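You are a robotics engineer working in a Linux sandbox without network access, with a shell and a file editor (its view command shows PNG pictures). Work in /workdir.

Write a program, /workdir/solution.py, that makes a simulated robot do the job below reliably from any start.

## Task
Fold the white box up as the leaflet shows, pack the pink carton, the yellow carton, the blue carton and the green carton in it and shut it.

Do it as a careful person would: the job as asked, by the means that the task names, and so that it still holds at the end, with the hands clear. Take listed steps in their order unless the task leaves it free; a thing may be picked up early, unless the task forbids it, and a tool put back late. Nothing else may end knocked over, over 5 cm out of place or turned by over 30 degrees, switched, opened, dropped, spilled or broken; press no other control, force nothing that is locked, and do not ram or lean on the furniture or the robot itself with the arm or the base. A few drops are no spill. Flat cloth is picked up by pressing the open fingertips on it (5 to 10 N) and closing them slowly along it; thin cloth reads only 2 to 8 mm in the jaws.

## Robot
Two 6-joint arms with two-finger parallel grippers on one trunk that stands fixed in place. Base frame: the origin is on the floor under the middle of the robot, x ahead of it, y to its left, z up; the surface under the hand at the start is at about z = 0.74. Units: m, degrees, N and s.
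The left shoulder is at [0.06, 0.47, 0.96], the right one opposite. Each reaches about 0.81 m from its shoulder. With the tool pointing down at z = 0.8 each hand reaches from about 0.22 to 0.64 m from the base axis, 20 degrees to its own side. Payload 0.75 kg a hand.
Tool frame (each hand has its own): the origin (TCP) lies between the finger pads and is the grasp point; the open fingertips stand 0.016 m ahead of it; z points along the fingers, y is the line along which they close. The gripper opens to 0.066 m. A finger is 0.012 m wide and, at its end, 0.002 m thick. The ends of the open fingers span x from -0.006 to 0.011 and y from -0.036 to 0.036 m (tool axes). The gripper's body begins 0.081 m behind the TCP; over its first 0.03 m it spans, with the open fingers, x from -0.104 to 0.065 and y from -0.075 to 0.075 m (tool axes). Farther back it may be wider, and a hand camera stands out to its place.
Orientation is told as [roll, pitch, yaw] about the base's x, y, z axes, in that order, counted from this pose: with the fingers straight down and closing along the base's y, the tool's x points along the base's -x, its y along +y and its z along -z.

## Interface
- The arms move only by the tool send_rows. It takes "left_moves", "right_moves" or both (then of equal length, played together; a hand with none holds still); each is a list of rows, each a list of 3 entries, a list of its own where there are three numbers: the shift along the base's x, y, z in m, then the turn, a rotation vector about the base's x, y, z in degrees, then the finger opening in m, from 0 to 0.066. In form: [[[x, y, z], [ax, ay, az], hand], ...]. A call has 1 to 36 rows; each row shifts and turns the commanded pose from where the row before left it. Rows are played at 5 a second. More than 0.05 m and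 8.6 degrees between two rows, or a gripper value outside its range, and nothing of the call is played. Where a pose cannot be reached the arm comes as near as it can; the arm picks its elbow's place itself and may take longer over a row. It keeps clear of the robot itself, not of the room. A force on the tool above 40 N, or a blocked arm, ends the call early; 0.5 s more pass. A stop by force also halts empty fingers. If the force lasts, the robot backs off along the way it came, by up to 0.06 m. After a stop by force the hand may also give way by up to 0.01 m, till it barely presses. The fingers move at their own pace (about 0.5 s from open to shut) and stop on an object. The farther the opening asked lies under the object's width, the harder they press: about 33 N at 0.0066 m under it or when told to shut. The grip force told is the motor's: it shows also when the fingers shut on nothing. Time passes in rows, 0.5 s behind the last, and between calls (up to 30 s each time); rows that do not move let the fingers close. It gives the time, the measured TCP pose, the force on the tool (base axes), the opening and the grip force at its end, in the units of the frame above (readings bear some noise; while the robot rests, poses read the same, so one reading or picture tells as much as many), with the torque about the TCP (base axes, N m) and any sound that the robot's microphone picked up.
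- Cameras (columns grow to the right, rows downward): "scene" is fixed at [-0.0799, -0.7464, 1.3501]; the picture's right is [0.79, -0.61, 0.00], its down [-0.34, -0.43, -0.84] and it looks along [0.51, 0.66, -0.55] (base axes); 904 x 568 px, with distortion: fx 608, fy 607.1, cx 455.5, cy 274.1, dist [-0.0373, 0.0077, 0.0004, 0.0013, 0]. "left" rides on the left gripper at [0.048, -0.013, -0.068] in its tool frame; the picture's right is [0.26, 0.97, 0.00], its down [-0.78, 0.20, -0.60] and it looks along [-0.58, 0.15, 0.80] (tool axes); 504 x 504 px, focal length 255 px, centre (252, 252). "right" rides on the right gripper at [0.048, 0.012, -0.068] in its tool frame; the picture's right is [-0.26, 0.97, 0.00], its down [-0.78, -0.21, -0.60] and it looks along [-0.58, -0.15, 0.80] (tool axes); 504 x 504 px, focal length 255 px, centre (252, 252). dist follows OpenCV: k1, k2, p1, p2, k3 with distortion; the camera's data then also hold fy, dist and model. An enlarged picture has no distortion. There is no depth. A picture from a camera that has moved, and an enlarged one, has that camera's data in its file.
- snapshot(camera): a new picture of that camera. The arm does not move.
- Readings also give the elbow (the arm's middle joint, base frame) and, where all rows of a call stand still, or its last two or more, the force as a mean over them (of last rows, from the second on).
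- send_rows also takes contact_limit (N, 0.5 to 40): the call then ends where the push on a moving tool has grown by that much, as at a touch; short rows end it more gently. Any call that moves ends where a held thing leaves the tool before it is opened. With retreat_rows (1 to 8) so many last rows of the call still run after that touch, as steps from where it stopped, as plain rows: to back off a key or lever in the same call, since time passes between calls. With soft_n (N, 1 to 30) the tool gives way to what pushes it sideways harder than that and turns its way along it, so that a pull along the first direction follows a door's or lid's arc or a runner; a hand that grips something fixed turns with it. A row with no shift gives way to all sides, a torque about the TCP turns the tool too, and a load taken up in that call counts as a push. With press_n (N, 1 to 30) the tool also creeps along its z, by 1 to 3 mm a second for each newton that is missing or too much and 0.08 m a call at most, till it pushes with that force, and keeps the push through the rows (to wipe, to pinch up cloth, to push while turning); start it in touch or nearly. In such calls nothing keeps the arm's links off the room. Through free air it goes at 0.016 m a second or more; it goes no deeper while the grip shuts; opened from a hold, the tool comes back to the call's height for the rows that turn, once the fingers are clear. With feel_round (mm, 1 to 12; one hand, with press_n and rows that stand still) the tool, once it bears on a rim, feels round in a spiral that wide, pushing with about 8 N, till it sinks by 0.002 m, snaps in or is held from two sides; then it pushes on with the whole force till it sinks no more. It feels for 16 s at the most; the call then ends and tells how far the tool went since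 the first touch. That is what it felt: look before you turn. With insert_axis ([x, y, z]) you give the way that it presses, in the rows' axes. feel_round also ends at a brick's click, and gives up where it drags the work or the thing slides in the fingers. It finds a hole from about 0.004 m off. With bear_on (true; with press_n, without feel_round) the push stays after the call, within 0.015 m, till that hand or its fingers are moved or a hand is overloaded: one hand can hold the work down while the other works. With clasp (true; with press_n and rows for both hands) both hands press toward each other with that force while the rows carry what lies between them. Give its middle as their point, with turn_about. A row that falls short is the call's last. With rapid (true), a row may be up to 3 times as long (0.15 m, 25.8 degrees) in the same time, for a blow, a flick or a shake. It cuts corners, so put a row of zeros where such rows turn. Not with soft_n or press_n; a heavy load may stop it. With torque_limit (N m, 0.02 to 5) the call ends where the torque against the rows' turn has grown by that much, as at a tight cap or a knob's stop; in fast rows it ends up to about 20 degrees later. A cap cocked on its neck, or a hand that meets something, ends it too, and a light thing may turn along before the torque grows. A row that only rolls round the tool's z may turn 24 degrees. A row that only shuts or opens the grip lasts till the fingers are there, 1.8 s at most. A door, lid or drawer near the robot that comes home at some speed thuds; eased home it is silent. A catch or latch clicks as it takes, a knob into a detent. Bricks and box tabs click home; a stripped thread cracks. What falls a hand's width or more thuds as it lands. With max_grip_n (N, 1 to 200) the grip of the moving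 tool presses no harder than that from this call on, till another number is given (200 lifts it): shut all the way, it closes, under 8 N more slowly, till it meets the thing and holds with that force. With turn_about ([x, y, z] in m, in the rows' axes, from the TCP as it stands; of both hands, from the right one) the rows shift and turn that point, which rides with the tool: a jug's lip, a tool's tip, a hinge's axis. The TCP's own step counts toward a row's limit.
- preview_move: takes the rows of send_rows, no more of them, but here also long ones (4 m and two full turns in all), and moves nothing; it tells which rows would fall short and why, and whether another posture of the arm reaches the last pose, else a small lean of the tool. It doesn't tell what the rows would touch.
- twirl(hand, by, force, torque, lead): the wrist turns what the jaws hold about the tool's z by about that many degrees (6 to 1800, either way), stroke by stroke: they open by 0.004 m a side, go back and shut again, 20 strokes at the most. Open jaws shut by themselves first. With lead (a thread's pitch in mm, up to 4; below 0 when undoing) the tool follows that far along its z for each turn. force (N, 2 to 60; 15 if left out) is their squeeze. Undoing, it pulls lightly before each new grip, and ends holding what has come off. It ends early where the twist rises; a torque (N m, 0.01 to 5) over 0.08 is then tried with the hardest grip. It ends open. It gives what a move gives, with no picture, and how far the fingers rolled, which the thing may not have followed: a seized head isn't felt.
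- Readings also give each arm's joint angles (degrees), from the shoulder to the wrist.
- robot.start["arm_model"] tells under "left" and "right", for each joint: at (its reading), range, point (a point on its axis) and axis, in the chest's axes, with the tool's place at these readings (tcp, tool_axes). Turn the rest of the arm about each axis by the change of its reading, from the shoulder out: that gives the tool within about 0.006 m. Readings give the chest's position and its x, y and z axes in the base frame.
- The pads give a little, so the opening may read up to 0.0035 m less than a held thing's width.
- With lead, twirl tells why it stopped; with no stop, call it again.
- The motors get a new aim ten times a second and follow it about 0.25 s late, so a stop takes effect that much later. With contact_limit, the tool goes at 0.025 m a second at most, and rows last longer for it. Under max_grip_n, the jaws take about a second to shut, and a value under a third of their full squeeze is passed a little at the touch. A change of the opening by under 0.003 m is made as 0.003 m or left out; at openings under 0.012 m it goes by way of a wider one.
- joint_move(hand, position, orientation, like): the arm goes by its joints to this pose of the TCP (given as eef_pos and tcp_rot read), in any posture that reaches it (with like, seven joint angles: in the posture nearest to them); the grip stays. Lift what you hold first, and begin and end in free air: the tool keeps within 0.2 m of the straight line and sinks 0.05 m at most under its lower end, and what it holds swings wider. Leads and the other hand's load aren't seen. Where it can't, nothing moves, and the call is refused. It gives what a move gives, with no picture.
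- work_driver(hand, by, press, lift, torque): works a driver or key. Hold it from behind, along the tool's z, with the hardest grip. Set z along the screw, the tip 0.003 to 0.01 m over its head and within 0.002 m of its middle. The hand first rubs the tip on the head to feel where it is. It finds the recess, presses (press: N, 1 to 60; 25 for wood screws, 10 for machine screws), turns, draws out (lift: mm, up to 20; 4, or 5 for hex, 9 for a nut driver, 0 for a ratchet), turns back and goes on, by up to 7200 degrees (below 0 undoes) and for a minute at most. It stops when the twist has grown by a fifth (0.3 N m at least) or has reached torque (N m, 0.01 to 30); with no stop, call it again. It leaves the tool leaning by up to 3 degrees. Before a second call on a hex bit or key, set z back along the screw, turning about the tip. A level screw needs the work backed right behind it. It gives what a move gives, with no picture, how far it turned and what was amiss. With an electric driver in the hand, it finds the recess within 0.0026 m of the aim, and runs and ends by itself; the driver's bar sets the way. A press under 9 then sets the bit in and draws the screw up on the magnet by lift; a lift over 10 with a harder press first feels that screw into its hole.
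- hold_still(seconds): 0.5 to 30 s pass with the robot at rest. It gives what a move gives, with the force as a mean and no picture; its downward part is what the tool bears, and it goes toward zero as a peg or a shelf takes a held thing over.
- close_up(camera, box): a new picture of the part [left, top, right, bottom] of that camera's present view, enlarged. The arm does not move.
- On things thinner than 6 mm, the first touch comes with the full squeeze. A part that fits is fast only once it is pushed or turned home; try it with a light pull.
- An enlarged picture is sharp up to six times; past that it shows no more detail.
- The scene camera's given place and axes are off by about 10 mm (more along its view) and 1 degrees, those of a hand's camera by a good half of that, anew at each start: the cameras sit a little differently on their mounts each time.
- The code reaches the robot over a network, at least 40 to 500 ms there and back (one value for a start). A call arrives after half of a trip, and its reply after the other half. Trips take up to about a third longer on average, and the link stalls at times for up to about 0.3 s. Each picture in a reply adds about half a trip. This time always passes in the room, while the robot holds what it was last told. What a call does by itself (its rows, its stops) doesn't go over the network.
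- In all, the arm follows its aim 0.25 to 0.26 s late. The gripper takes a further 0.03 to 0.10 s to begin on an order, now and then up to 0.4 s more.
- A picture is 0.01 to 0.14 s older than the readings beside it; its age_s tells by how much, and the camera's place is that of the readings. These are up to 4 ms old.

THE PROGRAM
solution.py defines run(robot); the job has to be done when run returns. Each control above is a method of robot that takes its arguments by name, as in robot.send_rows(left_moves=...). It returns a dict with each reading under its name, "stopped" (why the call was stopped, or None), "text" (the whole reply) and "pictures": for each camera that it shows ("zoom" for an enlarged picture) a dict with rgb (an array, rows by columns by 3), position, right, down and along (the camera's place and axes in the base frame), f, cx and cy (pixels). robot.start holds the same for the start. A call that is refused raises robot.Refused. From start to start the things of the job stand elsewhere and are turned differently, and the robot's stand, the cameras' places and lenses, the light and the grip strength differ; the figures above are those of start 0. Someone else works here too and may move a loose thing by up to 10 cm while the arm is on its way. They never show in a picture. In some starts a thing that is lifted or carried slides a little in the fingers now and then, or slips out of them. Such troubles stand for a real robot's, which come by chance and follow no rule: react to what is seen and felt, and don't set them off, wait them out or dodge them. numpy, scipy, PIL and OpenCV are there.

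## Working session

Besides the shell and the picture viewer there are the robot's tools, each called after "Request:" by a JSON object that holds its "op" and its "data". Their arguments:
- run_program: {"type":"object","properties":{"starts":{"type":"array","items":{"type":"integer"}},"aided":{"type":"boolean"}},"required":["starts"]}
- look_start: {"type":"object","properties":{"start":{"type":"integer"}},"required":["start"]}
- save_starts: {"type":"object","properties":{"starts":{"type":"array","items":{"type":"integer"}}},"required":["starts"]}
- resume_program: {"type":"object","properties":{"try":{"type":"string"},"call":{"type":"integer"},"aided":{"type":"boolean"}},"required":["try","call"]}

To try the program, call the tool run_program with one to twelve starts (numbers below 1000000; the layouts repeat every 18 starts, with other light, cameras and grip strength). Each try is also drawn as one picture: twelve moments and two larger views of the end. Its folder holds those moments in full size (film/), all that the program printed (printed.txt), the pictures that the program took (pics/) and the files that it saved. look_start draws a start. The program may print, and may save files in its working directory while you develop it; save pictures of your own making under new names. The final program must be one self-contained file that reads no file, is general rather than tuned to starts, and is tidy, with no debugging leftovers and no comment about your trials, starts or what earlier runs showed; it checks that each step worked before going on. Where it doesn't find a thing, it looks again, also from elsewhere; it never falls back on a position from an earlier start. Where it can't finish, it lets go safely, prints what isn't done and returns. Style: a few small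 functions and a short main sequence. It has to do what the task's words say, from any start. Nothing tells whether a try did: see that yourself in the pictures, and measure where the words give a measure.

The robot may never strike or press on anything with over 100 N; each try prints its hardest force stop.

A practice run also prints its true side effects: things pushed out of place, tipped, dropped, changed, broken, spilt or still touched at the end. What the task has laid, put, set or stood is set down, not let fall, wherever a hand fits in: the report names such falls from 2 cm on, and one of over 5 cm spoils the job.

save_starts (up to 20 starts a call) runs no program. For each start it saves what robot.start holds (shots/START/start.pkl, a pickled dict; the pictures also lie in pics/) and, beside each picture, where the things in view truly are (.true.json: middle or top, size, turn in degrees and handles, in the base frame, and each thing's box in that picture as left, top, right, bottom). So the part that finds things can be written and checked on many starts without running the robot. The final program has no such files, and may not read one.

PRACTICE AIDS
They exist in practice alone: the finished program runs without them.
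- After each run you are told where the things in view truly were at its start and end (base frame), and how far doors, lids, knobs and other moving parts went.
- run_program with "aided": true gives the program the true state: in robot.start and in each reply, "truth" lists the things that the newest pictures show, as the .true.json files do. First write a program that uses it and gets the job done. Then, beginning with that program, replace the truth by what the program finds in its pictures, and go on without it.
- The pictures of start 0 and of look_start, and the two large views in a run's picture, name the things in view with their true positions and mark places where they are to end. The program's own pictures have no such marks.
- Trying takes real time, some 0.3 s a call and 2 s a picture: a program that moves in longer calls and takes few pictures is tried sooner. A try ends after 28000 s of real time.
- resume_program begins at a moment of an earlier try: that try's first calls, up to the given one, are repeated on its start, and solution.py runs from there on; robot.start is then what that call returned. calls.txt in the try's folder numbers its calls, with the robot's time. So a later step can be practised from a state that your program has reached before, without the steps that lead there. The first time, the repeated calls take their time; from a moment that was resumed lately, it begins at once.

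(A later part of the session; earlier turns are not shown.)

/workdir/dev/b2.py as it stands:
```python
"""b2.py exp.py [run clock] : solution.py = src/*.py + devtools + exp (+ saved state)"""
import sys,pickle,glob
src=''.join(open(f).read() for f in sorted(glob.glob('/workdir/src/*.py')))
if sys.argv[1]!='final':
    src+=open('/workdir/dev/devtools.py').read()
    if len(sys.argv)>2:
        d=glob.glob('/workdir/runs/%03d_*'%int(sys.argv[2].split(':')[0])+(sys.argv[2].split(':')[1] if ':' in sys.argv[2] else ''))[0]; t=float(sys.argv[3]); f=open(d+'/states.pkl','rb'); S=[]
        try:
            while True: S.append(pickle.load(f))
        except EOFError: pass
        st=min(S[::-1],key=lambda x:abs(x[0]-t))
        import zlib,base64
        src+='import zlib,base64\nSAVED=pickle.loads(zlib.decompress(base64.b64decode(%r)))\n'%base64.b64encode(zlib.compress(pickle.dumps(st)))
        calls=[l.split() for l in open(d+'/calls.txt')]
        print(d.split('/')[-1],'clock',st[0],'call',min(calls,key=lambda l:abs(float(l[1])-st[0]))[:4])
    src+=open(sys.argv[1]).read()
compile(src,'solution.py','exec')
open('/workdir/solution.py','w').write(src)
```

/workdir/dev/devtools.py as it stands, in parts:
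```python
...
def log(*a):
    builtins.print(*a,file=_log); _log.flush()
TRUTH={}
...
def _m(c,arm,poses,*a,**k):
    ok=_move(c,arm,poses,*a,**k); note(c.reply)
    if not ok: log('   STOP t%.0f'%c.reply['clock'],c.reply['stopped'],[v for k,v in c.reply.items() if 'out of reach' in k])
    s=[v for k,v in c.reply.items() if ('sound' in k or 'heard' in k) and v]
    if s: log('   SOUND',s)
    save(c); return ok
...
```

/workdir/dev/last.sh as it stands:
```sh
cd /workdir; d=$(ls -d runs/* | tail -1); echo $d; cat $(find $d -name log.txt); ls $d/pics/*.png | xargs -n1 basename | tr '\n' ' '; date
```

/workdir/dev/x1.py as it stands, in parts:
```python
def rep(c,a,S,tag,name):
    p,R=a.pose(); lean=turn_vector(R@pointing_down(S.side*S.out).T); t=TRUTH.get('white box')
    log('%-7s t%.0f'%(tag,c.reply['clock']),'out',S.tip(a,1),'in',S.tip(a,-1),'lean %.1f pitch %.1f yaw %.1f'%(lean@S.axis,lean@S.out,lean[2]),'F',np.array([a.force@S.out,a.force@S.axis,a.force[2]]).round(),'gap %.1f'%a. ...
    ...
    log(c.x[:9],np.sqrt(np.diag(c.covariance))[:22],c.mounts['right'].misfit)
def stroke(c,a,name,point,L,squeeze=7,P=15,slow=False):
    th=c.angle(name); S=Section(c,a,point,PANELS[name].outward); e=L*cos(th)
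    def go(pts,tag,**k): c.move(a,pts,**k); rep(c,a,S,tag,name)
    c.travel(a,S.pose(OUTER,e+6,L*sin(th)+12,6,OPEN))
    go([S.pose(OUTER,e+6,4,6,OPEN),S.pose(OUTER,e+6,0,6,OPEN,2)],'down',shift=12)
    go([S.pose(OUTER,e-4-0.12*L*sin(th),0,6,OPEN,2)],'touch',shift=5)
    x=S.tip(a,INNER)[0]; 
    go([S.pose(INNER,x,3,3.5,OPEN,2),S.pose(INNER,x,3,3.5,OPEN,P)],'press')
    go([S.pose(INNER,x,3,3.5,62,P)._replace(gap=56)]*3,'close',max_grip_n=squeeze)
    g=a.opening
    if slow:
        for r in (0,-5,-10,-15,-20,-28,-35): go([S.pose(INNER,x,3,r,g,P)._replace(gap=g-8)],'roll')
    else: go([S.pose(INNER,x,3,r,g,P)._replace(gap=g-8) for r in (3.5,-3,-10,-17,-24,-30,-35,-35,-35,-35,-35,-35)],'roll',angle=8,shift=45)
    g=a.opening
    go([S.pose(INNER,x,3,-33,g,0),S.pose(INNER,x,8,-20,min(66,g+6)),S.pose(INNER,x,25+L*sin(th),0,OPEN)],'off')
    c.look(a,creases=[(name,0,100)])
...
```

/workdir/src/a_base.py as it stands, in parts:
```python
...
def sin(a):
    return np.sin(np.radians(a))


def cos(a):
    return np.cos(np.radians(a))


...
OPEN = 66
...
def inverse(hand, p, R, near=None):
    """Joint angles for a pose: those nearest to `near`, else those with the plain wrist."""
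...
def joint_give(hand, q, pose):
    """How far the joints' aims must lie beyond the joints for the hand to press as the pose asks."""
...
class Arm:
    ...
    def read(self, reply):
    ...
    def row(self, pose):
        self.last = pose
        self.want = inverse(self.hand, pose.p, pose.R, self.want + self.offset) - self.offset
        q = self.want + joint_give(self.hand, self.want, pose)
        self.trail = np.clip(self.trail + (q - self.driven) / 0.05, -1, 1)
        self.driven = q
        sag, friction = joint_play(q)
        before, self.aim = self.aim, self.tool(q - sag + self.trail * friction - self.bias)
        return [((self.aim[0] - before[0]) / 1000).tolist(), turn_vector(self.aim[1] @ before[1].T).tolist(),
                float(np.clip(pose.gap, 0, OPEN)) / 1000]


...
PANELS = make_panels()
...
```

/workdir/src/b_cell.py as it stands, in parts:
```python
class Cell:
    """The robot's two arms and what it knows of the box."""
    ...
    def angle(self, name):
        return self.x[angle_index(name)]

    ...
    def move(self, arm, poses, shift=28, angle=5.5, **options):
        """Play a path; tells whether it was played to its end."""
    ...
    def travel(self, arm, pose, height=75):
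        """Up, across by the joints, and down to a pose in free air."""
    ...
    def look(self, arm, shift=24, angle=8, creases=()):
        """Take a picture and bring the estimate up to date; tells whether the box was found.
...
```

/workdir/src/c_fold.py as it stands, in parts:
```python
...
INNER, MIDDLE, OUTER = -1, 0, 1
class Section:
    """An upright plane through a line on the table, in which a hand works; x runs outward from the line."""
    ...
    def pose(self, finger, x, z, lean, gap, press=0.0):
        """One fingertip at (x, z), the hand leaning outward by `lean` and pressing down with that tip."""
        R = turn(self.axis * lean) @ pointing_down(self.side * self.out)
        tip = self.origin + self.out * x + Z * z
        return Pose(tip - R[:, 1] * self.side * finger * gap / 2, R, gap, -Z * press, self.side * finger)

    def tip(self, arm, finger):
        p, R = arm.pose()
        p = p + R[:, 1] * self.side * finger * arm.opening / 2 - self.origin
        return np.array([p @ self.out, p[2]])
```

```bash
cd /workdir; dev/last.sh
```

```text
runs/024_start15
look1 r t6 ok 312/315 [ 393.3 -179.1  740.2  184.8] err [-0.7  1.9] 2 |  | true 
look2 r t12 ok 169/169 [ 392.6 -179.9  740.7  183.4] err [-1.4  1.1] 0 |  | true 
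look3 r t17 ok 80/80 [ 392.4 -179.7  740.4  183.2] err [-1.6  1.3] 0 |  | true 
look4 r t21 ok 228/233 [ 392.5 -179.7  739.7  183.1] err [-1.5  1.3] 0 |  | true 
[ 0.4 -0.1  0.4 -0.3 -0.6  2.3 -0.4  0.   0.2] [0.6 0.3 0.4 0.2 0.3 0.6 0.1 0.1 0.6 1.2 0.7 0.7 2.  1.5 2.  0.6 0.6 0.6 3.4 3.8 1.6 0.7] 1.0241738543702184
down    t25 out [56.1  0.5] in [-8.6  7.7] lean 6.3 pitch -0.2 yaw -0.4 F [-5. -3.  8.] gap 65.1 0.1 ang [0.0] -95
touch   t26 out [50.9  0.5] in [-14.6   7.5] lean 6.2 pitch 0.1 yaw -0.5 F [ 5.  1. -0.] gap 65.9 0.1 ang [-0.0] -98
press   t27 out [50.9  0.3] in [-13.4   3.9] lean 3.2 pitch -0.6 yaw -0.5 F [-6. -3. 18.] gap 64.4 0.1 ang [-0.0] -98
close   t28 out [48.1  0.8] in [-10.    3.4] lean 2.5 pitch -0.2 yaw -0.4 F [5. 2. 6.] gap 58.1 4.3 ang [0.3] -101
roll    t29 out [43.4  3.9] in [-9.2  3.6] lean -0.3 pitch 0.0 yaw -0.3 F [5. 1. 5.] gap 52.6 4.6 ang [2.9] -105
roll    t30 out [42.6  8.1] in [-9.5  3.6] lean -4.9 pitch 0.0 yaw -0.4 F [5. 2. 5.] gap 52.3 5.7 ang [7.6] -105
roll    t31 out [39.4 11.6] in [-9.4  3.4] lean -9.4 pitch -0.1 yaw -0.6 F [4. 1. 6.] gap 49.5 0.1 ang [0.4] -106
roll    t32 out [38.4 15.9] in [-9.6  3.5] lean -14.5 pitch -0.2 yaw -0.9 F [4. 1. 6.] gap 49.5 0.0 ang [0.4] -106
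roll    t32 out [36.7 20.3] in [-9.6  3.9] lean -19.5 pitch -0.2 yaw -1.5 F [2. 0. 7.] gap 49.1 0.3 ang [0.4] -106
roll    t33 out [33.3 27. ] in [-10.1   4. ] lean -27.9 pitch -0.6 yaw -2.0 F [ 0. -0.  8.] gap 49.1 0.1 ang [0.4] -106
roll    t34 out [30.  32.2] in [-10.2   4. ] lean -35.1 pitch -0.5 yaw -2.2 F [-2. -0.  8.] gap 49.1 0.1 ang [0.4] -106
off     t37 out [54.4 26.6] in [-11.5  26.2] lean -0.3 pitch 0.1 yaw -0.0 F [-4. -2.  0.] gap 65.9 0.0 ang [0.4] -106
look5 r t37 ok 116/117 [ 382.  -178.8  739.6  183. ] err [-1.   2.2] -0 |  | true ls=0.4
down    t40 out [59.3  0.5] in [-5.5  7.2] lean 5.9 pitch 0.1 yaw -0.1 F [-1. -1. 10.] gap 65.1 0.0 ang [0.4] -96
touch   t41 out [52.8  0.5] in [-12.8   6.8] lean 5.5 pitch 0.3 yaw -0.4 F [6. 1. 2.] gap 65.9 0.0 ang [0.4] -96
press   t42 out [52.8  0.3] in [-11.5   3.8] lean 3.1 pitch -0.7 yaw -0.9 F [-6. -5. 18.] gap 64.4 0.1 ang [0.4] -96
close   t43 out [52.1  0.4] in [-7.6  3.2] lean 2.7 pitch -0.2 yaw -0.7 F [3. 1. 6.] gap 59.7 5.2 ang [0.3] -97
roll    t46 out [34.  33.8] in [-8.8  3.9] lean -34.9 pitch -0.6 yaw -2.2 F [-1. -1.  9.] gap 52.3 0.1 ang [0.0] -96
off     t49 out [54.  24.3] in [-11.9  23.8] lean -0.4 pitch 0.1 yaw -0.3 F [-4. -2.  0.] gap 65.9 0.1 ang [0.0] -97
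look6 r t49 ok 121/123 [ 381.6 -179.1  739.7  182.8] err [-0.4  1.9] -0 |  | true 
down    t52 out [54.8  0.4] in [-9.2  7.9] lean 6.7 pitch -0.2 yaw -0.2 F [-11.  -5.  12.] gap 64.4 0.1 ang [0.0] -96
touch   t53 out [54.7  0.7] in [-10.8   7.2] lean 5.7 pitch 0.2 yaw -1.1 F [6. 0. 2.] gap 65.9 0.1 ang [0.0] -96
press   t54 out [55.3  0.2] in [-8.2  4.1] lean 3.5 pitch -0.8 yaw -1.0 F [-11.  -6.  22.] gap 63.6 0.0 ang [0.0] -96
close   t55 out [54.2  0.3] in [-2.6  3.1] lean 2.8 pitch -0.4 yaw -0.6 F [ 3. -0.  9.] gap 56.9 0.4 ang [0.0] -96
roll    t58 out [36.7 32.6] in [-3.   3.9] lean -35.8 pitch -0.5 yaw -2.1 F [-0. -1.  9.] gap 49.1 0.1 ang [3.1] -95
off     t60 out [56.1 23. ] in [-7.5 22.8] lean -0.2 pitch 0.1 yaw -0.3 F [-3. -2.  1.] gap 63.6 0.0 ang [3.1] -97
look7 r t60 ok 118/120 [ 380.5 -178.3  739.7  183. ] err [-0.5  2.7] 0 | ls=3 | true ls=3.1
   STOP t65 None ["row 2 (row 2: the arm would meet the robot's body; short by 0.005 m and 0.0 degrees)"]
down    t65 out [57.   3.9] in [-6.2 10.5] lean 5.9 pitch 0.6 yaw -0.0 F [-1.  0.  1.] gap 63.6 0.0 ang [0.0] -97
touch   t67 out [45.5  1.7] in [-17.8   8.5] lean 6.2 pitch -0.3 yaw -0.7 F [2. 2. 1.] gap 63.6 0.5 ang [-0.0] -106
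press   t68 out [44.6  0.8] in [-20.4   4.5] lean 3.2 pitch -0.9 yaw -1.8 F [-3. -1. 15.] gap 65.1 0.1 ang [-0.0] -107
close   t69 out [43.9  0.8] in [-14.5   3.5] lean 2.6 pitch -0.5 yaw -1.5 F [ 7.  5. 20.] gap 58.5 5.6 ang [0.1] -107
roll    t72 out [25.2 33.6] in [-17.3   4.6] lean -34.4 pitch -0.4 yaw 0.4 F [ 6.  2. 11.] gap 51.5 0.0 ang [0.1] -109
off     t75 out [48.3 27.4] in [-17.6  26.9] lean -0.4 pitch -0.7 yaw -0.5 F [-1. -2. -2.] gap 65.9 0.2 ang [0.1] -112
look8 r t75 ok 150/152 [ 393.2 -176.   739.9  183. ] err [-2.8  3. ] 1 | ls=3 | true ls=3.2
down    t78 out [58.8  0.9] in [-6.7  8. ] lean 6.2 pitch -0.1 yaw -0.0 F [ 1. -0.  9.] gap 65.9 0.0 ang [0.1] -99
touch   t79 out [58.3  0.8] in [-7.3  6.7] lean 5.1 pitch 1.0 yaw 1.7 F [15.  7. 20.] gap 65.9 0.3 ang [0.1] -99
press   t80 out [58.7  0.7] in [-6.7  4.3] lean 3.2 pitch -0.3 yaw -0.5 F [-2.  1. 19.] gap 65.5 0.0 ang [0.1] -99
close   t81 out [54.7  0.8] in [-1.8  3.4] lean 2.7 pitch 0.1 yaw -0.8 F [ 7.  5. 22.] gap 56.6 0.1 ang [0.1] -98
roll    t84 out [38.3 33.8] in [-4.5  4.4] lean -34.5 pitch 0.5 yaw 0.2 F [ 8.  2. 14.] gap 51.9 5.0 ang [38.2] -101
off     t87 out [57.1 24.9] in [-6.9 24.7] lean -0.2 pitch -0.2 yaw -0.1 F [-2. -2. -1.] gap 64.0 0.1 ang [14.9] -106
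look9 r t87 FAIL 90/152 [ 401.3 -172.9  739.7  183. ] err [-1.7  3.1] 1 | ls=3 rs=-1 | true ls=3.2 rs=14.9
down    t90 out [57.   1.1] in [-6.6  8. ] lean 6.2 pitch -0.2 yaw -0.1 F [ 1.  2. 12.] gap 64.0 0.7 ang [14.9] -106
touch   t91 out [56.5  0.6] in [-8.7  6.6] lean 5.3 pitch 0.8 yaw 1.5 F [14.  8. 23.] gap 65.5 4.8 ang [14.9] -106
press   t92 out [56.6  0.5] in [-6.9  4.1] lean 3.2 pitch -0.1 yaw -0.2 F [ 1.  1. 22.] gap 63.6 0.1 ang [14.9] -106
close   t93 out [51.8  0.8] in [-4.3  3.7] lean 3.0 pitch 0.1 yaw -1.2 F [ 7.  7. 24.] gap 56.2 0.0 ang [13.4] -105
roll    t96 out [34.1 31.5] in [-6.3  4.2] lean -34.1 pitch 1.1 yaw -0.5 F [ 8.  3. 22.] gap 48.8 0.1 ang [48.8] -105
off     t98 out [57.9 24. ] in [-8.  23.9] lean -0.1 pitch -0.4 yaw -0.2 F [-2. -1. -2.] gap 65.9 0.1 ang [22.3] -108
look10 r t98 ok 137/154 [ 402.  -170.5  739.9  182.8] err [-3.   3.5] 1 | ls=3 rs=22 | true ls=3.2 rs=22.3
000_left.png 000_right.png 000_scene.png 004_right.png 007_right.png 010_right.png 012_right.png 029_right.png 039_right.png 049_right.png 060_right.png 070_right.png 080_right.png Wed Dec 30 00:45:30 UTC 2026
```

```bash
cd /workdir; python3 - <<'E'
s=open('dev/x1.py').read()
open('dev/xc.py','w').write(s[:s.index('def stroke')])
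E
cat > dev/x.py <<'E'
def run(robot):
    c=Cell(robot); a=c.right; name='lid flap'; L=44.3
    for P,sq in ((12,3),(12,8),(25,3),(25,5),(25,8),(32,8)):
        S=Section(c,a,(0,287.2),(0,1)); x=L+3-66
        c.travel(a,S.pose(INNER,x,25,1,OPEN),height=20); c.look(a)
        S=Section(c,a,(0,287.2),(0,1))
        c.move(a,[S.pose(INNER,x,8,1,OPEN)],shift=12); rep(c,a,S,'hover',name)
        c.move(a,[S.pose(INNER,x,3,1.5,OPEN,2),S.pose(INNER,x,3,1.5,OPEN,P)]); rep(c,a,S,'P%d S%d'%(P,sq),name)
        t0=c.reply['clock']; c.move(a,[S.pose(INNER,x,3,1.5,60,P)._replace(gap=30)],shift=50,max_grip_n=sq); out=[]
        for i in range(4):
            out.append('%.1fs %.1f %.1fN'%(c.reply['clock']-t0,a.opening,a.grip))
            if a.opening<44: break
            c.reply=robot.hold_still(seconds=0.5); a.read(c.reply)
        log(out); rep(c,a,S,'end',name)
        c.move(a,[S.pose(INNER,x,3,1.5,60,0)._replace(gap=a.opening),S.pose(INNER,x,12,1.5,60)._replace(gap=a.opening),S.pose(INNER,x,25,1.5,OPEN)])
E
cat dev/xc.py dev/x.py > dev/xx.py; python3 dev/b2.py dev/xx.py 24 21; cat > dev/go.sh <<'E'
#!/bin/bash
cd /workdir; cat dev/xc.py dev/x.py > dev/xx.py; python3 dev/b2.py dev/xx.py "$@"
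E
chmod +x dev/go.sh; cat > dev/last.sh <<'E'
#!/bin/bash
cd /workdir; n=$(ls runs | sort | tail -1 | cut -c1-3); for d in runs/${n}_*; do echo $d; cat $d/log.txt $d/printed.txt 2>/dev/null | cut -c1-260; done; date
E
```

```text
024_start15 clock 21.3 call ['8', '21.3', 's', 'send_rows']
```

Request:
{"op": "resume_program", "data": {"try": "024_start15", "call": 8, "aided": true}}

```text
start 15: the program ran to its end; ended at 92 s after 61 calls; force stops 0; side effects: none; picture: runs/025_start15/film.png
truly, at the start (base frame, m): white box middle [0.394, -0.181, 0.741], turned -177.0 degrees; pink carton middle [0.581, 0.222, 0.76], turned 115.0 degrees; white box inside top [0.394, -0.183, 0.743], turned -177.0 degrees; yellow carton middle [0.499, 0.244, 0.76], turned 105.0 degrees; blue carton middle [0.454, 0.173, 0.76], turned 108.0 degrees; green carton middle [0.372, 0.195, 0.76], turned 118.0 degrees; order board middle [0.486, 0.212, 0.744], turned 111.0 degrees; white box inner wall middle [0.385, -0.014, 0.741], turned to -0.0 degrees (shut 90.0, open 0.0); white box right front ear middle [0.266, -0.08, 0.741], turned to -0.0 degrees (shut 90.0, open 0.0); white box wall top middle [0.387, -0.043, 0.741], turned to -0.0 degrees (shut 90.0, open 0.0); white box front wall middle [0.388, -0.073, 0.741], turned to -0.0 degrees (shut 90.0, open 0.0); white box right side middle [0.271, -0.187, 0.741], turned to 0.0 degrees (shut 90.0, open 0.0); white box right back ear middle [0.277, -0.294, 0.741], turned to 0.0 degrees (shut 90.0, open 0.0); white box left front ear middle [0.511, -0.067, 0.741], turned to -0.0 degrees (shut 90.0, open 0.0); white box back wall middle [0.399, -0.289, 0.741], turned to -0.0 degrees (shut 90.0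, open 0.0); white box left side middle [0.517, -0.175, 0.741], turned to 0.0 degrees (shut 90.0, open 0.0)
truly, at the end (base frame, m): white box middle [0.394, -0.172, 0.742], turned -177.0 degrees; pink carton middle [0.581, 0.222, 0.76], turned 115.0 degrees; yellow carton middle [0.499, 0.244, 0.76], turned 105.0 degrees; blue carton middle [0.454, 0.173, 0.76], turned 108.0 degrees; green carton middle [0.372, 0.195, 0.76], turned 118.0 degrees; white box lid flap middle [0.41, -0.481, 0.742], turned to 0.1 degrees (shut 90.0, open 0.0); white box lid middle [0.405, -0.383, 0.741], turned to 0.0 degrees (shut 90.0, open 0.0); white box left lid wing middle [0.518, -0.38, 0.742], turned to 0.0 degrees (shut 90.0, open 0.0); white box right lid wing middle [0.293, -0.392, 0.742], turned to 0.0 degrees (shut 90.0, open 0.0); white box back wall middle [0.4, -0.28, 0.742], turned to -0.0 degrees (shut 90.0, open 0.0); white box left back ear middle [0.523, -0.273, 0.742], turned to 0.0 degrees (shut 90.0, open 0.0); white box right back ear middle [0.277, -0.286, 0.742], turned to 0.0 degrees (shut 90.0, open 0.0); orange t-shirt middle [0.623, -0.702, 0.776], its own corners (two of the hem, then the upper outer ends) [[0.628, -0.781, 0.745], [0.619, -0.709, 0.745], [0.721, -0.652, 0.745], [0.546, -0.757, 0.745]], the middle of its top edge [0.646, -0.618, 0.749], 21% lying open; shirt basket middle [0.632, -0.705, 0.775], turned 0.0 degrees; white box inner wall middle [0.386, -0.005, 0.741], turned to 0.0 degrees (shut 90.0, open 0.0); order board middle [0.486, 0.212, 0.744], turned 111.0 degrees
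truly, parts that move: white box inner wall turns from 90 (shut) to 0 (open) degrees: -0 at the start, -0 to -0 on the way, 0 at the end; white box right front ear turns from 90 (shut) to 0 (open) degrees: -0 at the start, -0 to -0 on the way, -0 at the end; white box wall top turns from 90 (shut) to 0 (open) degrees: -0 at the start, -0 to -0 on the way, -0 at the end; white box front wall turns from 90 (shut) to 0 (open) degrees: -0 at the start, -0 to -0 on the way, -0 at the end; white box right side turns from 90 (shut) to 0 (open) degrees: 0 at the start, 0 to 0 on the way, 0 at the end; white box right back ear turns from 90 (shut) to 0 (open) degrees: 0 at the start, 0 to 0 on the way, 0 at the end; white box left front ear turns from 90 (shut) to 0 (open) degrees: -0 at the start, -0 to -0 on the way, -0 at the end; white box back wall turns from 90 (shut) to 0 (open) degrees: -0 at the start, -0.1 to -0 on the way, -0 at the end
```

```bash
cd /workdir; dev/last.sh
```

```text
runs/025_start15
look1 r t26 ok 55/55 [ 390.7 -179.4  739.6  183.4] err [-3.3  1.6] 0 |  | true 
hover   t28 out [47.2  7. ] in [-18.7   8.3] lean 1.1 pitch -0.3 yaw -0.1 F [-2. -0.  0.] gap 65.9 0.2 ang [0.0] -285
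P12 S3  t29 out [48.  2.] in [-17.9   3.2] lean 1.1 pitch -0.1 yaw 0.4 F [-1. -0. 11.] gap 65.9 0.0 ang [0.0] -285
['1.3s 62.0 11.1N', '2.5s 62.0 3.1N', '3.6s 62.0 3.5N', '4.7s 62.0 3.4N']
end     t35 out [44.1  1.7] in [-17.9   3. ] lean 1.3 pitch -0.1 yaw 0.3 F [2. 1. 7.] gap 62.0 3.3 ang [0.2] -285
look2 r t37 ok 56/56 [ 393.7 -179.7  739.7  182.9] err [-0.3  0.3] -0 |  | true lf=0.2
hover   t39 out [46.7  7.1] in [-19.2   8.5] lean 1.2 pitch 0.2 yaw 0.1 F [-0. -1.  1.] gap 65.9 0.1 ang [0.2] -287
P12 S8  t40 out [47.3  1.2] in [-18.6   2.9] lean 1.5 pitch -0.1 yaw 0.5 F [-1. -0. 15.] gap 65.9 0.0 ang [0.2] -287
['1.4s 62.8 7.0N', '2.5s 62.8 6.1N', '3.6s 62.8 7.1N', '4.7s 62.8 6.6N']
end     t46 out [44.2  1.5] in [-18.5   3.2] lean 1.6 pitch -0.1 yaw 0.6 F [ 2.  1. 10.] gap 62.8 6.7 ang [0.2] -287
look3 r t48 ok 55/55 [ 392.  -176.1  739.7  183.3] err [-2.   0.9] 0 |  | true lf=0.4
hover   t50 out [46.2  5.4] in [-19.7   6.5] lean 1.0 pitch -0.2 yaw -0.2 F [0. 0. 0.] gap 65.9 0.0 ang [0.4] -286
P25 S3  t51 out [46.2  1.8] in [-19.7   2.7] lean 0.9 pitch -0.2 yaw 0.7 F [-3.  0. 24.] gap 65.9 0.1 ang [0.4] -286
['1.3s 64.0 10.7N', '2.4s 64.0 3.9N', '3.8s 64.0 3.4N', '5.0s 64.0 2.6N']
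end     t57 out [44.2  1.7] in [-19.8   3.1] lean 1.3 pitch -0.2 yaw 0.7 F [ 1. -1. 16.] gap 64.0 3.0 ang [0.0] -286
look4 r t60 ok 55/55 [ 392.9 -175.7  739.7  183.2] err [-1.1  0.3] 0 |  | true 
hover   t61 out [46.5  4.6] in [-19.4   5.6] lean 0.9 pitch -0.3 yaw 0.0 F [1. 1. 1.] gap 65.9 0.0 ang [0.0] -287
P25 S5  t62 out [46.6  1.5] in [-19.3   2.6] lean 1.0 pitch -0.2 yaw 0.7 F [-4. -2. 27.] gap 65.9 0.1 ang [0.1] -287
['1.3s 63.6 4.2N', '2.5s 63.6 4.3N', '3.6s 63.6 4.5N', '4.7s 63.6 4.4N']
end     t68 out [44.1  1.8] in [-19.5   3. ] lean 1.1 pitch -0.3 yaw 0.8 F [-1. -2. 21.] gap 63.6 4.7 ang [0.1] -287
look5 r t71 ok 55/55 [ 391.7 -175.   739.7  183.3] err [-2.3  1. ] 0 |  | true 
hover   t72 out [46.6  5.7] in [-19.3   6.8] lean 0.9 pitch -0.6 yaw 0.2 F [0. 0. 1.] gap 65.9 0.0 ang [0.1] -286
P25 S8  t73 out [45.9  1.5] in [-20.    2.8] lean 1.1 pitch -0.8 yaw 0.7 F [-4. -2. 26.] gap 65.9 0.0 ang [0.1] -286
['1.4s 64.0 7.2N', '2.5s 64.0 7.2N', '3.6s 64.0 7.1N', '4.7s 64.0 7.1N']
end     t79 out [44.2  1.5] in [-19.7   3. ] lean 1.3 pitch -0.6 yaw 0.9 F [ 1. -1. 20.] gap 64.0 6.8 ang [0.0] -286
look6 r t82 ok 55/55 [ 391.7 -173.1  739.6  183.4] err [-2.3  0.9] 0 |  | true lf=0.2
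hover   t84 out [47.1  7.3] in [-18.3   8.4] lean 1.0 pitch 0.0 yaw -0.1 F [-0. -1.  1.] gap 65.5 0.1 ang [0.2] -286
P32 S8  t85 out [47.8  1.8] in [-18.1   2.9] lean 0.9 pitch 0.0 yaw 0.6 F [-4.  1. 31.] gap 65.9 0.6 ang [0.2] -286
['0.9s 62.0 7.5N', '2.0s 62.0 8.0N', '3.1s 62.0 8.4N', '4.2s 62.0 7.9N']
end     t90 out [44.1  1.7] in [-17.8   3. ] lean 1.2 pitch 0.1 yaw 0.6 F [ 1.  4. 19.] gap 62.0 7.7 ang [0.2] -286
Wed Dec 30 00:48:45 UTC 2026
```

```bash
cd /workdir; cat > dev/x.py <<'E'
def stroke(c,a,name,point,L,sq=10,P=20,slow=False):
    th=c.angle(name); x=L*cos(th)+3-66
    S=Section(c,a,point,PANELS[name].outward)
    def go(pts,tag,**k):
        c.move(a,pts,**k); rep(c,a,S,tag,name)
        t=TRUTH[name]['now']; o=S.tip(a,1)-[0,1.5]; log('        on flap: r %.1f h %.1f'%(o@[cos(t),sin(t)],o@[-sin(t),cos(t)]))
    c.travel(a,S.pose(INNER,x,25+L*sin(th),1,OPEN)); c.look(a)
    S=Section(c,a,point,PANELS[name].outward)
    c.move(a,[S.pose(INNER,x,8,1,OPEN)],shift=12)
    go([S.pose(INNER,x,3,2,OPEN,2),S.pose(INNER,x,3,2,OPEN,P)],'press')
    go([S.pose(INNER,x,3,2,63,P)._replace(gap=45)],'close',max_grip_n=sq)
    g=a.opening
    if slow:
        for r in (-2,-6,-10,-15,-20,-28,-35): go([S.pose(INNER,x,3,r,g,P)._replace(gap=45)],'roll')
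    else: go([S.pose(INNER,x,3,r,g,P)._replace(gap=45) for r in (-3,-10,-17,-24,-30,-35,-35,-35,-35,-35,-35)],'roll',angle=8,shift=45)
    g=a.opening
    c.move(a,[S.pose(INNER,x,3,-33,g,0),S.pose(INNER,x,8,-20,min(66,g+6)),S.pose(INNER,x,25+L*sin(th),0,OPEN)])
    c.look(a,creases=[(name,0,100)])
def run(robot):
    c=Cell(robot); a=c.right
    stroke(c,a,'lid flap',(0,287.2),44.3,slow=True)
    stroke(c,a,'left side',(-96.5,0),53)
    stroke(c,a,'left lid wing',(-92.2,227),44.5)
    stroke(c,a,'right side',(96.5,0),53)
    stroke(c,a,'right lid wing',(92.2,227),44.5)
E
dev/go.sh 24 21
```

```text
024_start15 clock 21.3 call ['8', '21.3', 's', 'send_rows']
```

Request:
{"op": "resume_program", "data": {"try": "024_start15", "call": 8, "aided": true}}

```text
start 15: the program ran to its end; ended at 90 s after 47 calls; force stops 0; side effects: none; picture: runs/026_start15/film.png
truly, at the start (base frame, m): white box middle [0.394, -0.181, 0.741], turned -177.0 degrees; pink carton middle [0.581, 0.222, 0.76], turned 115.0 degrees; white box inside top [0.394, -0.183, 0.743], turned -177.0 degrees; yellow carton middle [0.499, 0.244, 0.76], turned 105.0 degrees; blue carton middle [0.454, 0.173, 0.76], turned 108.0 degrees; green carton middle [0.372, 0.195, 0.76], turned 118.0 degrees; order board middle [0.486, 0.212, 0.744], turned 111.0 degrees; white box inner wall middle [0.385, -0.014, 0.741], turned to -0.0 degrees (shut 90.0, open 0.0); white box right front ear middle [0.266, -0.08, 0.741], turned to -0.0 degrees (shut 90.0, open 0.0); white box wall top middle [0.387, -0.043, 0.741], turned to -0.0 degrees (shut 90.0, open 0.0); white box front wall middle [0.388, -0.073, 0.741], turned to -0.0 degrees (shut 90.0, open 0.0); white box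 right side middle [0.271, -0.187, 0.741], turned to 0.0 degrees (shut 90.0, open 0.0); white box right back ear middle [0.277, -0.294, 0.741], turned to 0.0 degrees (shut 90.0, open 0.0); white box left front ear middle [0.511, -0.067, 0.741], turned to -0.0 degrees (shut 90.0, open 0.0); white box back wall middle [0.399, -0.289, 0.741], turned to -0.0 degrees (shut 90.0, open 0.0); white box left side middle [0.517, -0.175, 0.741], turned to 0.0 degrees (shut 90.0, open 0.0)
truly, at the end (base frame, m): white box middle [0.401, -0.175, 0.742], turned -178.0 degrees; pink carton middle [0.581, 0.222, 0.76], turned 115.0 degrees; white box inside top [0.401, -0.177, 0.743], turned -178.0 degrees; yellow carton middle [0.499, 0.244, 0.76], turned 105.0 degrees; blue carton middle [0.454, 0.173, 0.76], turned 108.0 degrees; green carton middle [0.372, 0.195, 0.76], turned 118.0 degrees; white box right lid wing middle [0.297, -0.394, 0.742], turned to 0.1 degrees (shut 90.0, open 0.0); white box lid middle [0.409, -0.386, 0.741], turned to 0.0 degrees (shut 90.0, open 0.0); white box right back ear middle [0.283, -0.288, 0.746], turned to 0.1 degrees (shut 90.0, open 0.0); white box lid flap middle [0.413, -0.485, 0.742], turned to 0.7 degrees (shut 90.0, open 0.0); white box back wall middle [0.405, -0.284, 0.742], turned to -0.0 degrees (shut 90.0, open 0.0); white box right side middle [0.278, -0.18, 0.746], turned to 9.8 degrees (shut 90.0, open 0.0); white box left lid wing middle [0.522, -0.386, 0.742], turned to 0.0 degrees (shut 90.0, open 0.0); white box left back ear middle [0.528, -0.278, 0.742], turned to 0.0 degrees (shut 90.0, open 0.0); white box inner wall middle [0.395, -0.008, 0.742], turned to 0.0 degrees (shut 90.0, open 0.0); order board middle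 [0.486, 0.212, 0.744], turned 111.0 degrees
truly, parts that move: white box inner wall turns from 90 (shut) to 0 (open) degrees: -0 at the start, -0 to -0 on the way, 0 at the end; white box right front ear turns from 90 (shut) to 0 (open) degrees: -0 at the start, -0 to -0 on the way, 0 at the end; white box wall top turns from 90 (shut) to 0 (open) degrees: -0 at the start, -0 to -0 on the way, 0 at the end; white box front wall turns from 90 (shut) to 0 (open) degrees: -0 at the start, -0 to -0 on the way, 0 at the end; white box right side turns from 90 (shut) to 0 (open) degrees: 0 at the start, 0 to 9.8 on the way, 9.8 at the end; white box right back ear turns from 90 (shut) to 0 (open) degrees: 0 at the start, 0 to 0.1 on the way, 0.1 at the end; white box left front ear turns from 90 (shut) to 0 (open) degrees: -0 at the start, -0 to -0 on the way, 0 at the end; white box back wall turns from 90 (shut) to 0 (open) degrees: -0 at the start, -0 to -0 on the way, -0 at the end
```

```bash
cd /workdir; dev/last.sh
```

```text
runs/026_start15
look1 r t27 ok 56/56 [ 389.9 -178.7  739.6  183.5] err [-4.1  2.3] 1 |  | true 
press   t29 out [47.5  1.6] in [-18.4   3.1] lean 1.4 pitch 0.1 yaw 0.4 F [-2.  0. 16.] gap 65.9 0.0 ang [0.0] -285
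        on flap: r 47.5 h 0.1
close   t30 out [43.8  1.3] in [-18.6   2.8] lean 1.5 pitch 0.1 yaw 0.4 F [-0. -1. 17.] gap 62.4 7.9 ang [0.2] -285
        on flap: r 43.8 h -0.4
roll    t32 out [43.1  6. ] in [-14.2   3.4] lean -2.7 pitch 0.3 yaw 0.2 F [1. 1. 2.] gap 57.3 3.3 ang [5.8] -286
        on flap: r 43.3 h 0.2
roll    t33 out [33.   8.2] in [-11.9   3.3] lean -6.2 pitch -0.0 yaw -0.5 F [-1.  3.  2.] gap 45.2 0.1 ang [0.7] -286
        on flap: r 33.1 h 6.3
roll    t34 out [31.1 11.5] in [-13.4   3.7] lean -9.9 pitch -0.1 yaw -0.6 F [-0.  2. -0.] gap 45.2 0.3 ang [0.7] -286
        on flap: r 31.2 h 9.6
roll    t35 out [31.2 14.9] in [-12.2   3.4] lean -14.8 pitch -0.7 yaw -1.1 F [ 0. -5. 12.] gap 44.9 0.0 ang [0.7] -286
        on flap: r 31.4 h 13.0
roll    t35 out [29.8 18.3] in [-12.2   3.6] lean -19.2 pitch -0.7 yaw -1.5 F [ 2. -5. 10.] gap 44.5 0.0 ang [0.7] -286
        on flap: r 30.0 h 16.4
roll    t36 out [27.2 23.6] in [-12.1   3.7] lean -26.7 pitch -0.9 yaw -2.4 F [ 4. -2. 11.] gap 44.1 0.0 ang [0.7] -286
        on flap: r 27.5 h 21.8
roll    t38 out [23.9 28. ] in [-12.4   3.9] lean -33.5 pitch -0.8 yaw -2.8 F [ 4. -2. 12.] gap 43.7 0.0 ang [0.7] -286
        on flap: r 24.3 h 26.2
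look2 r t40 ok 54/54 [ 389.9 -175.7  739.6  183.4] err [-4.1  2.3] 0 | lf=1 | true lf=0.7
look3 r t45 ok 97/97 [ 391.8 -173.4  739.8  183.3] err [-2.2  4.6] 0 | lf=1 | true 
press   t47 out [58.   1.8] in [-7.9  3.3] lean 1.3 pitch -0.0 yaw -0.1 F [-1.  1. 16.] gap 65.9 0.8 ang [0.0] -95
        on flap: r 58.0 h 0.3
close   t48 out [52.8  1.9] in [-7.6  3.4] lean 1.4 pitch -0.1 yaw -0.0 F [4. 2. 8.] gap 60.5 8.2 ang [0.0] -95
        on flap: r 52.8 h 0.4
roll    t51 out [29.9 29.4] in [-6.6  4.6] lean -34.2 pitch -0.2 yaw -3.1 F [1. 2. 3.] gap 44.1 0.1 ang [1.2] -94
        on flap: r 30.4 h 27.3
look4 r t54 ok 94/94 [ 392.1 -175.5  739.9  183.1] err [-2.9  2.5] 0 | lf=1 | true ls=1.2
look5 r t57 ok 200/206 [ 391.7 -175.   740.   183.3] err [-3.3  3. ] 0 | lf=1 | true ls=1.2 lf=0.7
press   t60 out [47.3  0.9] in [-18.6   3. ] lean 1.8 pitch -0.1 yaw 0.2 F [-3. -0. 18.] gap 65.9 0.1 ang [0.0] -89
        on flap: r 47.3 h -0.6
close   t61 out [44.3  1.4] in [-18.9   3.3] lean 1.7 pitch -0.0 yaw 0.2 F [1. 0. 9.] gap 63.2 8.5 ang [0.4] -89
        on flap: r 44.3 h -0.4
   STOP t64 None ["row 6 (row 6: the arm can't take that pose from this posture; short by 0.003 m and 4.0 degrees)"]
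roll    t64 out [25.2 25.8] in [-13.2   4. ] lean -29.6 pitch -0.6 yaw -0.7 F [1. 1. 1.] gap 44.1 0.1 ang [0.0] -86
        on flap: r 25.2 h 24.3
   STOP t64 None ["row 1 (row 1: the arm can't take that pose from this posture; short by 0.014 m and 5.0 degrees)"]
look6 r t64 ok 176/185 [ 395.5 -176.   740.6  183.4] err [-3.5  4. ] 0 | lf=1 ls=1 | true ls=1.2 lf=0.7
look7 r t69 ok 119/119 [ 392.6 -174.4  740.6  183.2] err [-3.4  4.6] 1 | lf=1 ls=1 | true ls=1.2
press   t71 out [57.8  1.2] in [-8.1  3.2] lean 1.8 pitch 0.1 yaw -0.4 F [-3.  0. 18.] gap 65.9 0.0 ang [0.0] -100
        on flap: r 57.8 h -0.3
close   t72 out [53.   1.5] in [-7.1  3.5] lean 1.9 pitch 0.2 yaw -0.6 F [ 3.  4. 15.] gap 60.1 6.0 ang [0.0] -99
        on flap: r 53.0 h 0.0
roll    t75 out [29.1 28. ] in [-7.1  4.3] lean -33.1 pitch 0.7 yaw 1.1 F [ 2.  1. 11.] gap 43.3 0.0 ang [9.8] -99
        on flap: r 33.2 h 21.1
look8 r t77 ok 115/116 [ 394.8 -172.9  740.6  182.7] err [-3.2  5.1] 1 | lf=1 ls=1 rs=10 | true ls=1.2 rs=9.8
look9 r t81 ok 258/283 [ 394.4 -174.6  740.7  182.6] err [-3.6  3.4] 1 | lf=1 ls=1 rs=10 | true lf=0.7 rs=9.8
press   t83 out [52.   1.1] in [-13.9   2.7] lean 1.3 pitch -0.0 yaw -0.2 F [-2. -1. 16.] gap 65.9 0.7 ang [0.0] -96
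        on flap: r 52.0 h -0.4
close   t84 out [44.5  1. ] in [-13.2   2.6] lean 1.6 pitch -0.1 yaw -0.3 F [ 5.  2. 20.] gap 57.7 8.6 ang [0.0] -96
        on flap: r 44.5 h -0.5
roll    t87 out [24.5 29.6] in [-13.9   3.4] lean -34.3 pitch -0.2 yaw -0.5 F [ 5.  3. 19.] gap 46.4 0.1 ang [0.1] -96
        on flap: r 24.5 h 28.0
look10 r t89 ok 252/281 [ 397.5 -172.4  740.8  182.9] err [-3.5  2.6] 1 | lf=1 ls=1 rs=10 | true lf=0.7 rs=9.8
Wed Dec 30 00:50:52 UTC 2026
```

```bash
cd /workdir; python3 - <<'E'
s=open('src/a_base.py').read()
s=s.replace("""        self.last = pose
        self.want = inverse(self.hand, pose.p, pose.R, self.want + self.offset) - self.offset
        q = self.want + joint_give(self.hand, self.want, pose)
        self.trail = np.clip(self.trail + (q - self.driven) / 0.05, -1, 1)
        self.driven = q
""","""        self.want = inverse(self.hand, pose.p, pose.R, self.want + self.offset) - self.offset
        q = self.want + joint_give(self.hand, self.want, pose)
        if not (pose.press.any() and np.allclose(pose.press, self.last.press)):
            self.trail = np.clip(self.trail + (q - self.driven) / 0.05, -1, 1)
        self.driven, self.last = q, pose
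""")
open('src/a_base.py','w').write(s)
s=open('dev/devtools.py').read()
s=s.replace("    s=[v for k,v in c.reply","    arm.moment=np.array(c.reply[arm.hand+'_moment'])\n    s=[v for k,v in c.reply")
open('dev/devtools.py','w').write(s)
s=open('dev/x.py').read()
s=s.replace("sq=10,P=20","sq=8,P=27").replace("(-2,-6,-10,-15,-20,-28,-35)","(-3,-9,-16,-25,-35)").replace("(-96.5,0),53)","(-96.5,0),53,slow=True)").replace("    stroke(c,a,'left lid wing',(-92.2,227),44.5)\n","")
s=s.replace("    S=Section(c,a,point,PANELS[name].outward)\n    c.move(a,[S.pose(INNER,x,8","    S=Section(c,a,point,PANELS[name].outward,S.side)\n    c.move(a,[S.pose(INNER,x,8")
open('dev/x.py','w').write(s)
E
dev/go.sh 24 21
```

```text
024_start15 clock 21.3 call ['8', '21.3', 's', 'send_rows']
```

Request:
{"op": "resume_program", "data": {"try": "024_start15", "call": 8, "aided": true}}

```text
start 15: the program ran to its end; ended at 79 s after 41 calls; force stops 0; side effects: none; picture: runs/027_start15/film.png
truly, at the start (base frame, m): white box middle [0.394, -0.181, 0.741], turned -177.0 degrees; pink carton middle [0.581, 0.222, 0.76], turned 115.0 degrees; white box inside top [0.394, -0.183, 0.743], turned -177.0 degrees; yellow carton middle [0.499, 0.244, 0.76], turned 105.0 degrees; blue carton middle [0.454, 0.173, 0.76], turned 108.0 degrees; green carton middle [0.372, 0.195, 0.76], turned 118.0 degrees; order board middle [0.486, 0.212, 0.744], turned 111.0 degrees; white box inner wall middle [0.385, -0.014, 0.741], turned to -0.0 degrees (shut 90.0, open 0.0); white box right front ear middle [0.266, -0.08, 0.741], turned to -0.0 degrees (shut 90.0, open 0.0); white box wall top middle [0.387, -0.043, 0.741], turned to -0.0 degrees (shut 90.0, open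 0.0); white box front wall middle [0.388, -0.073, 0.741], turned to -0.0 degrees (shut 90.0, open 0.0); white box right side middle [0.271, -0.187, 0.741], turned to 0.0 degrees (shut 90.0, open 0.0); white box right back ear middle [0.277, -0.294, 0.741], turned to 0.0 degrees (shut 90.0, open 0.0); white box left front ear middle [0.511, -0.067, 0.741], turned to -0.0 degrees (shut 90.0, open 0.0); white box back wall middle [0.399, -0.289, 0.741], turned to -0.0 degrees (shut 90.0, open 0.0); white box left side middle [0.517, -0.175, 0.741], turned to 0.0 degrees (shut 90.0, open 0.0)
truly, at the end (base frame, m): white box middle [0.398, -0.179, 0.742], turned -177.0 degrees; pink carton middle [0.581, 0.222, 0.76], turned 115.0 degrees; white box inside top [0.398, -0.18, 0.743], turned -177.0 degrees; yellow carton middle [0.499, 0.244, 0.76], turned 105.0 degrees; blue carton middle [0.454, 0.173, 0.76], turned 108.0 degrees; green carton middle [0.372, 0.195, 0.76], turned 118.0 degrees; white box right lid wing middle [0.296, -0.398, 0.742], turned to 0.1 degrees (shut 90.0, open 0.0); white box lid middle [0.408, -0.39, 0.741], turned to 0.0 degrees (shut 90.0, open 0.0); white box right back ear middle [0.28, -0.292, 0.742], turned to 0.0 degrees (shut 90.0, open 0.0); white box lid flap middle [0.413, -0.488, 0.742], turned to 0.7 degrees (shut 90.0, open 0.0); white box back wall middle [0.403, -0.287, 0.742], turned to -0.0 degrees (shut 90.0, open 0.0); white box left lid wing middle [0.52, -0.388, 0.742], turned to 0.0 degrees (shut 90.0, open 0.0); white box right side middle [0.275, -0.185, 0.742], turned to 0.1 degrees (shut 90.0, open 0.0); white box left back ear middle [0.526, -0.28, 0.742], turned to 0.0 degrees (shut 90.0, open 0.0); order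 board middle [0.486, 0.212, 0.744], turned 111.0 degrees; white box left side middle [0.521, -0.173, 0.742], turned to 0.0 degrees (shut 90.0, open 0.0)
truly, parts that move: white box inner wall turns from 90 (shut) to 0 (open) degrees: -0 at the start, -0 to -0 on the way, 0 at the end; white box right front ear turns from 90 (shut) to 0 (open) degrees: -0 at the start, -0 to -0 on the way, 0 at the end; white box wall top turns from 90 (shut) to 0 (open) degrees: -0 at the start, -0 to -0 on the way, 0 at the end; white box front wall turns from 90 (shut) to 0 (open) degrees: -0 at the start, -0 to -0 on the way, 0 at the end; white box right side turns from 90 (shut) to 0 (open) degrees: 0 at the start, 0 to 0.1 on the way, 0.1 at the end; white box right back ear turns from 90 (shut) to 0 (open) degrees: 0 at the start, 0 to 0 on the way, 0 at the end; white box left front ear turns from 90 (shut) to 0 (open) degrees: -0 at the start, -0 to -0 on the way, 0 at the end; white box back wall turns from 90 (shut) to 0 (open) degrees: -0 at the start, -0 to -0 on the way, -0 at the end
```

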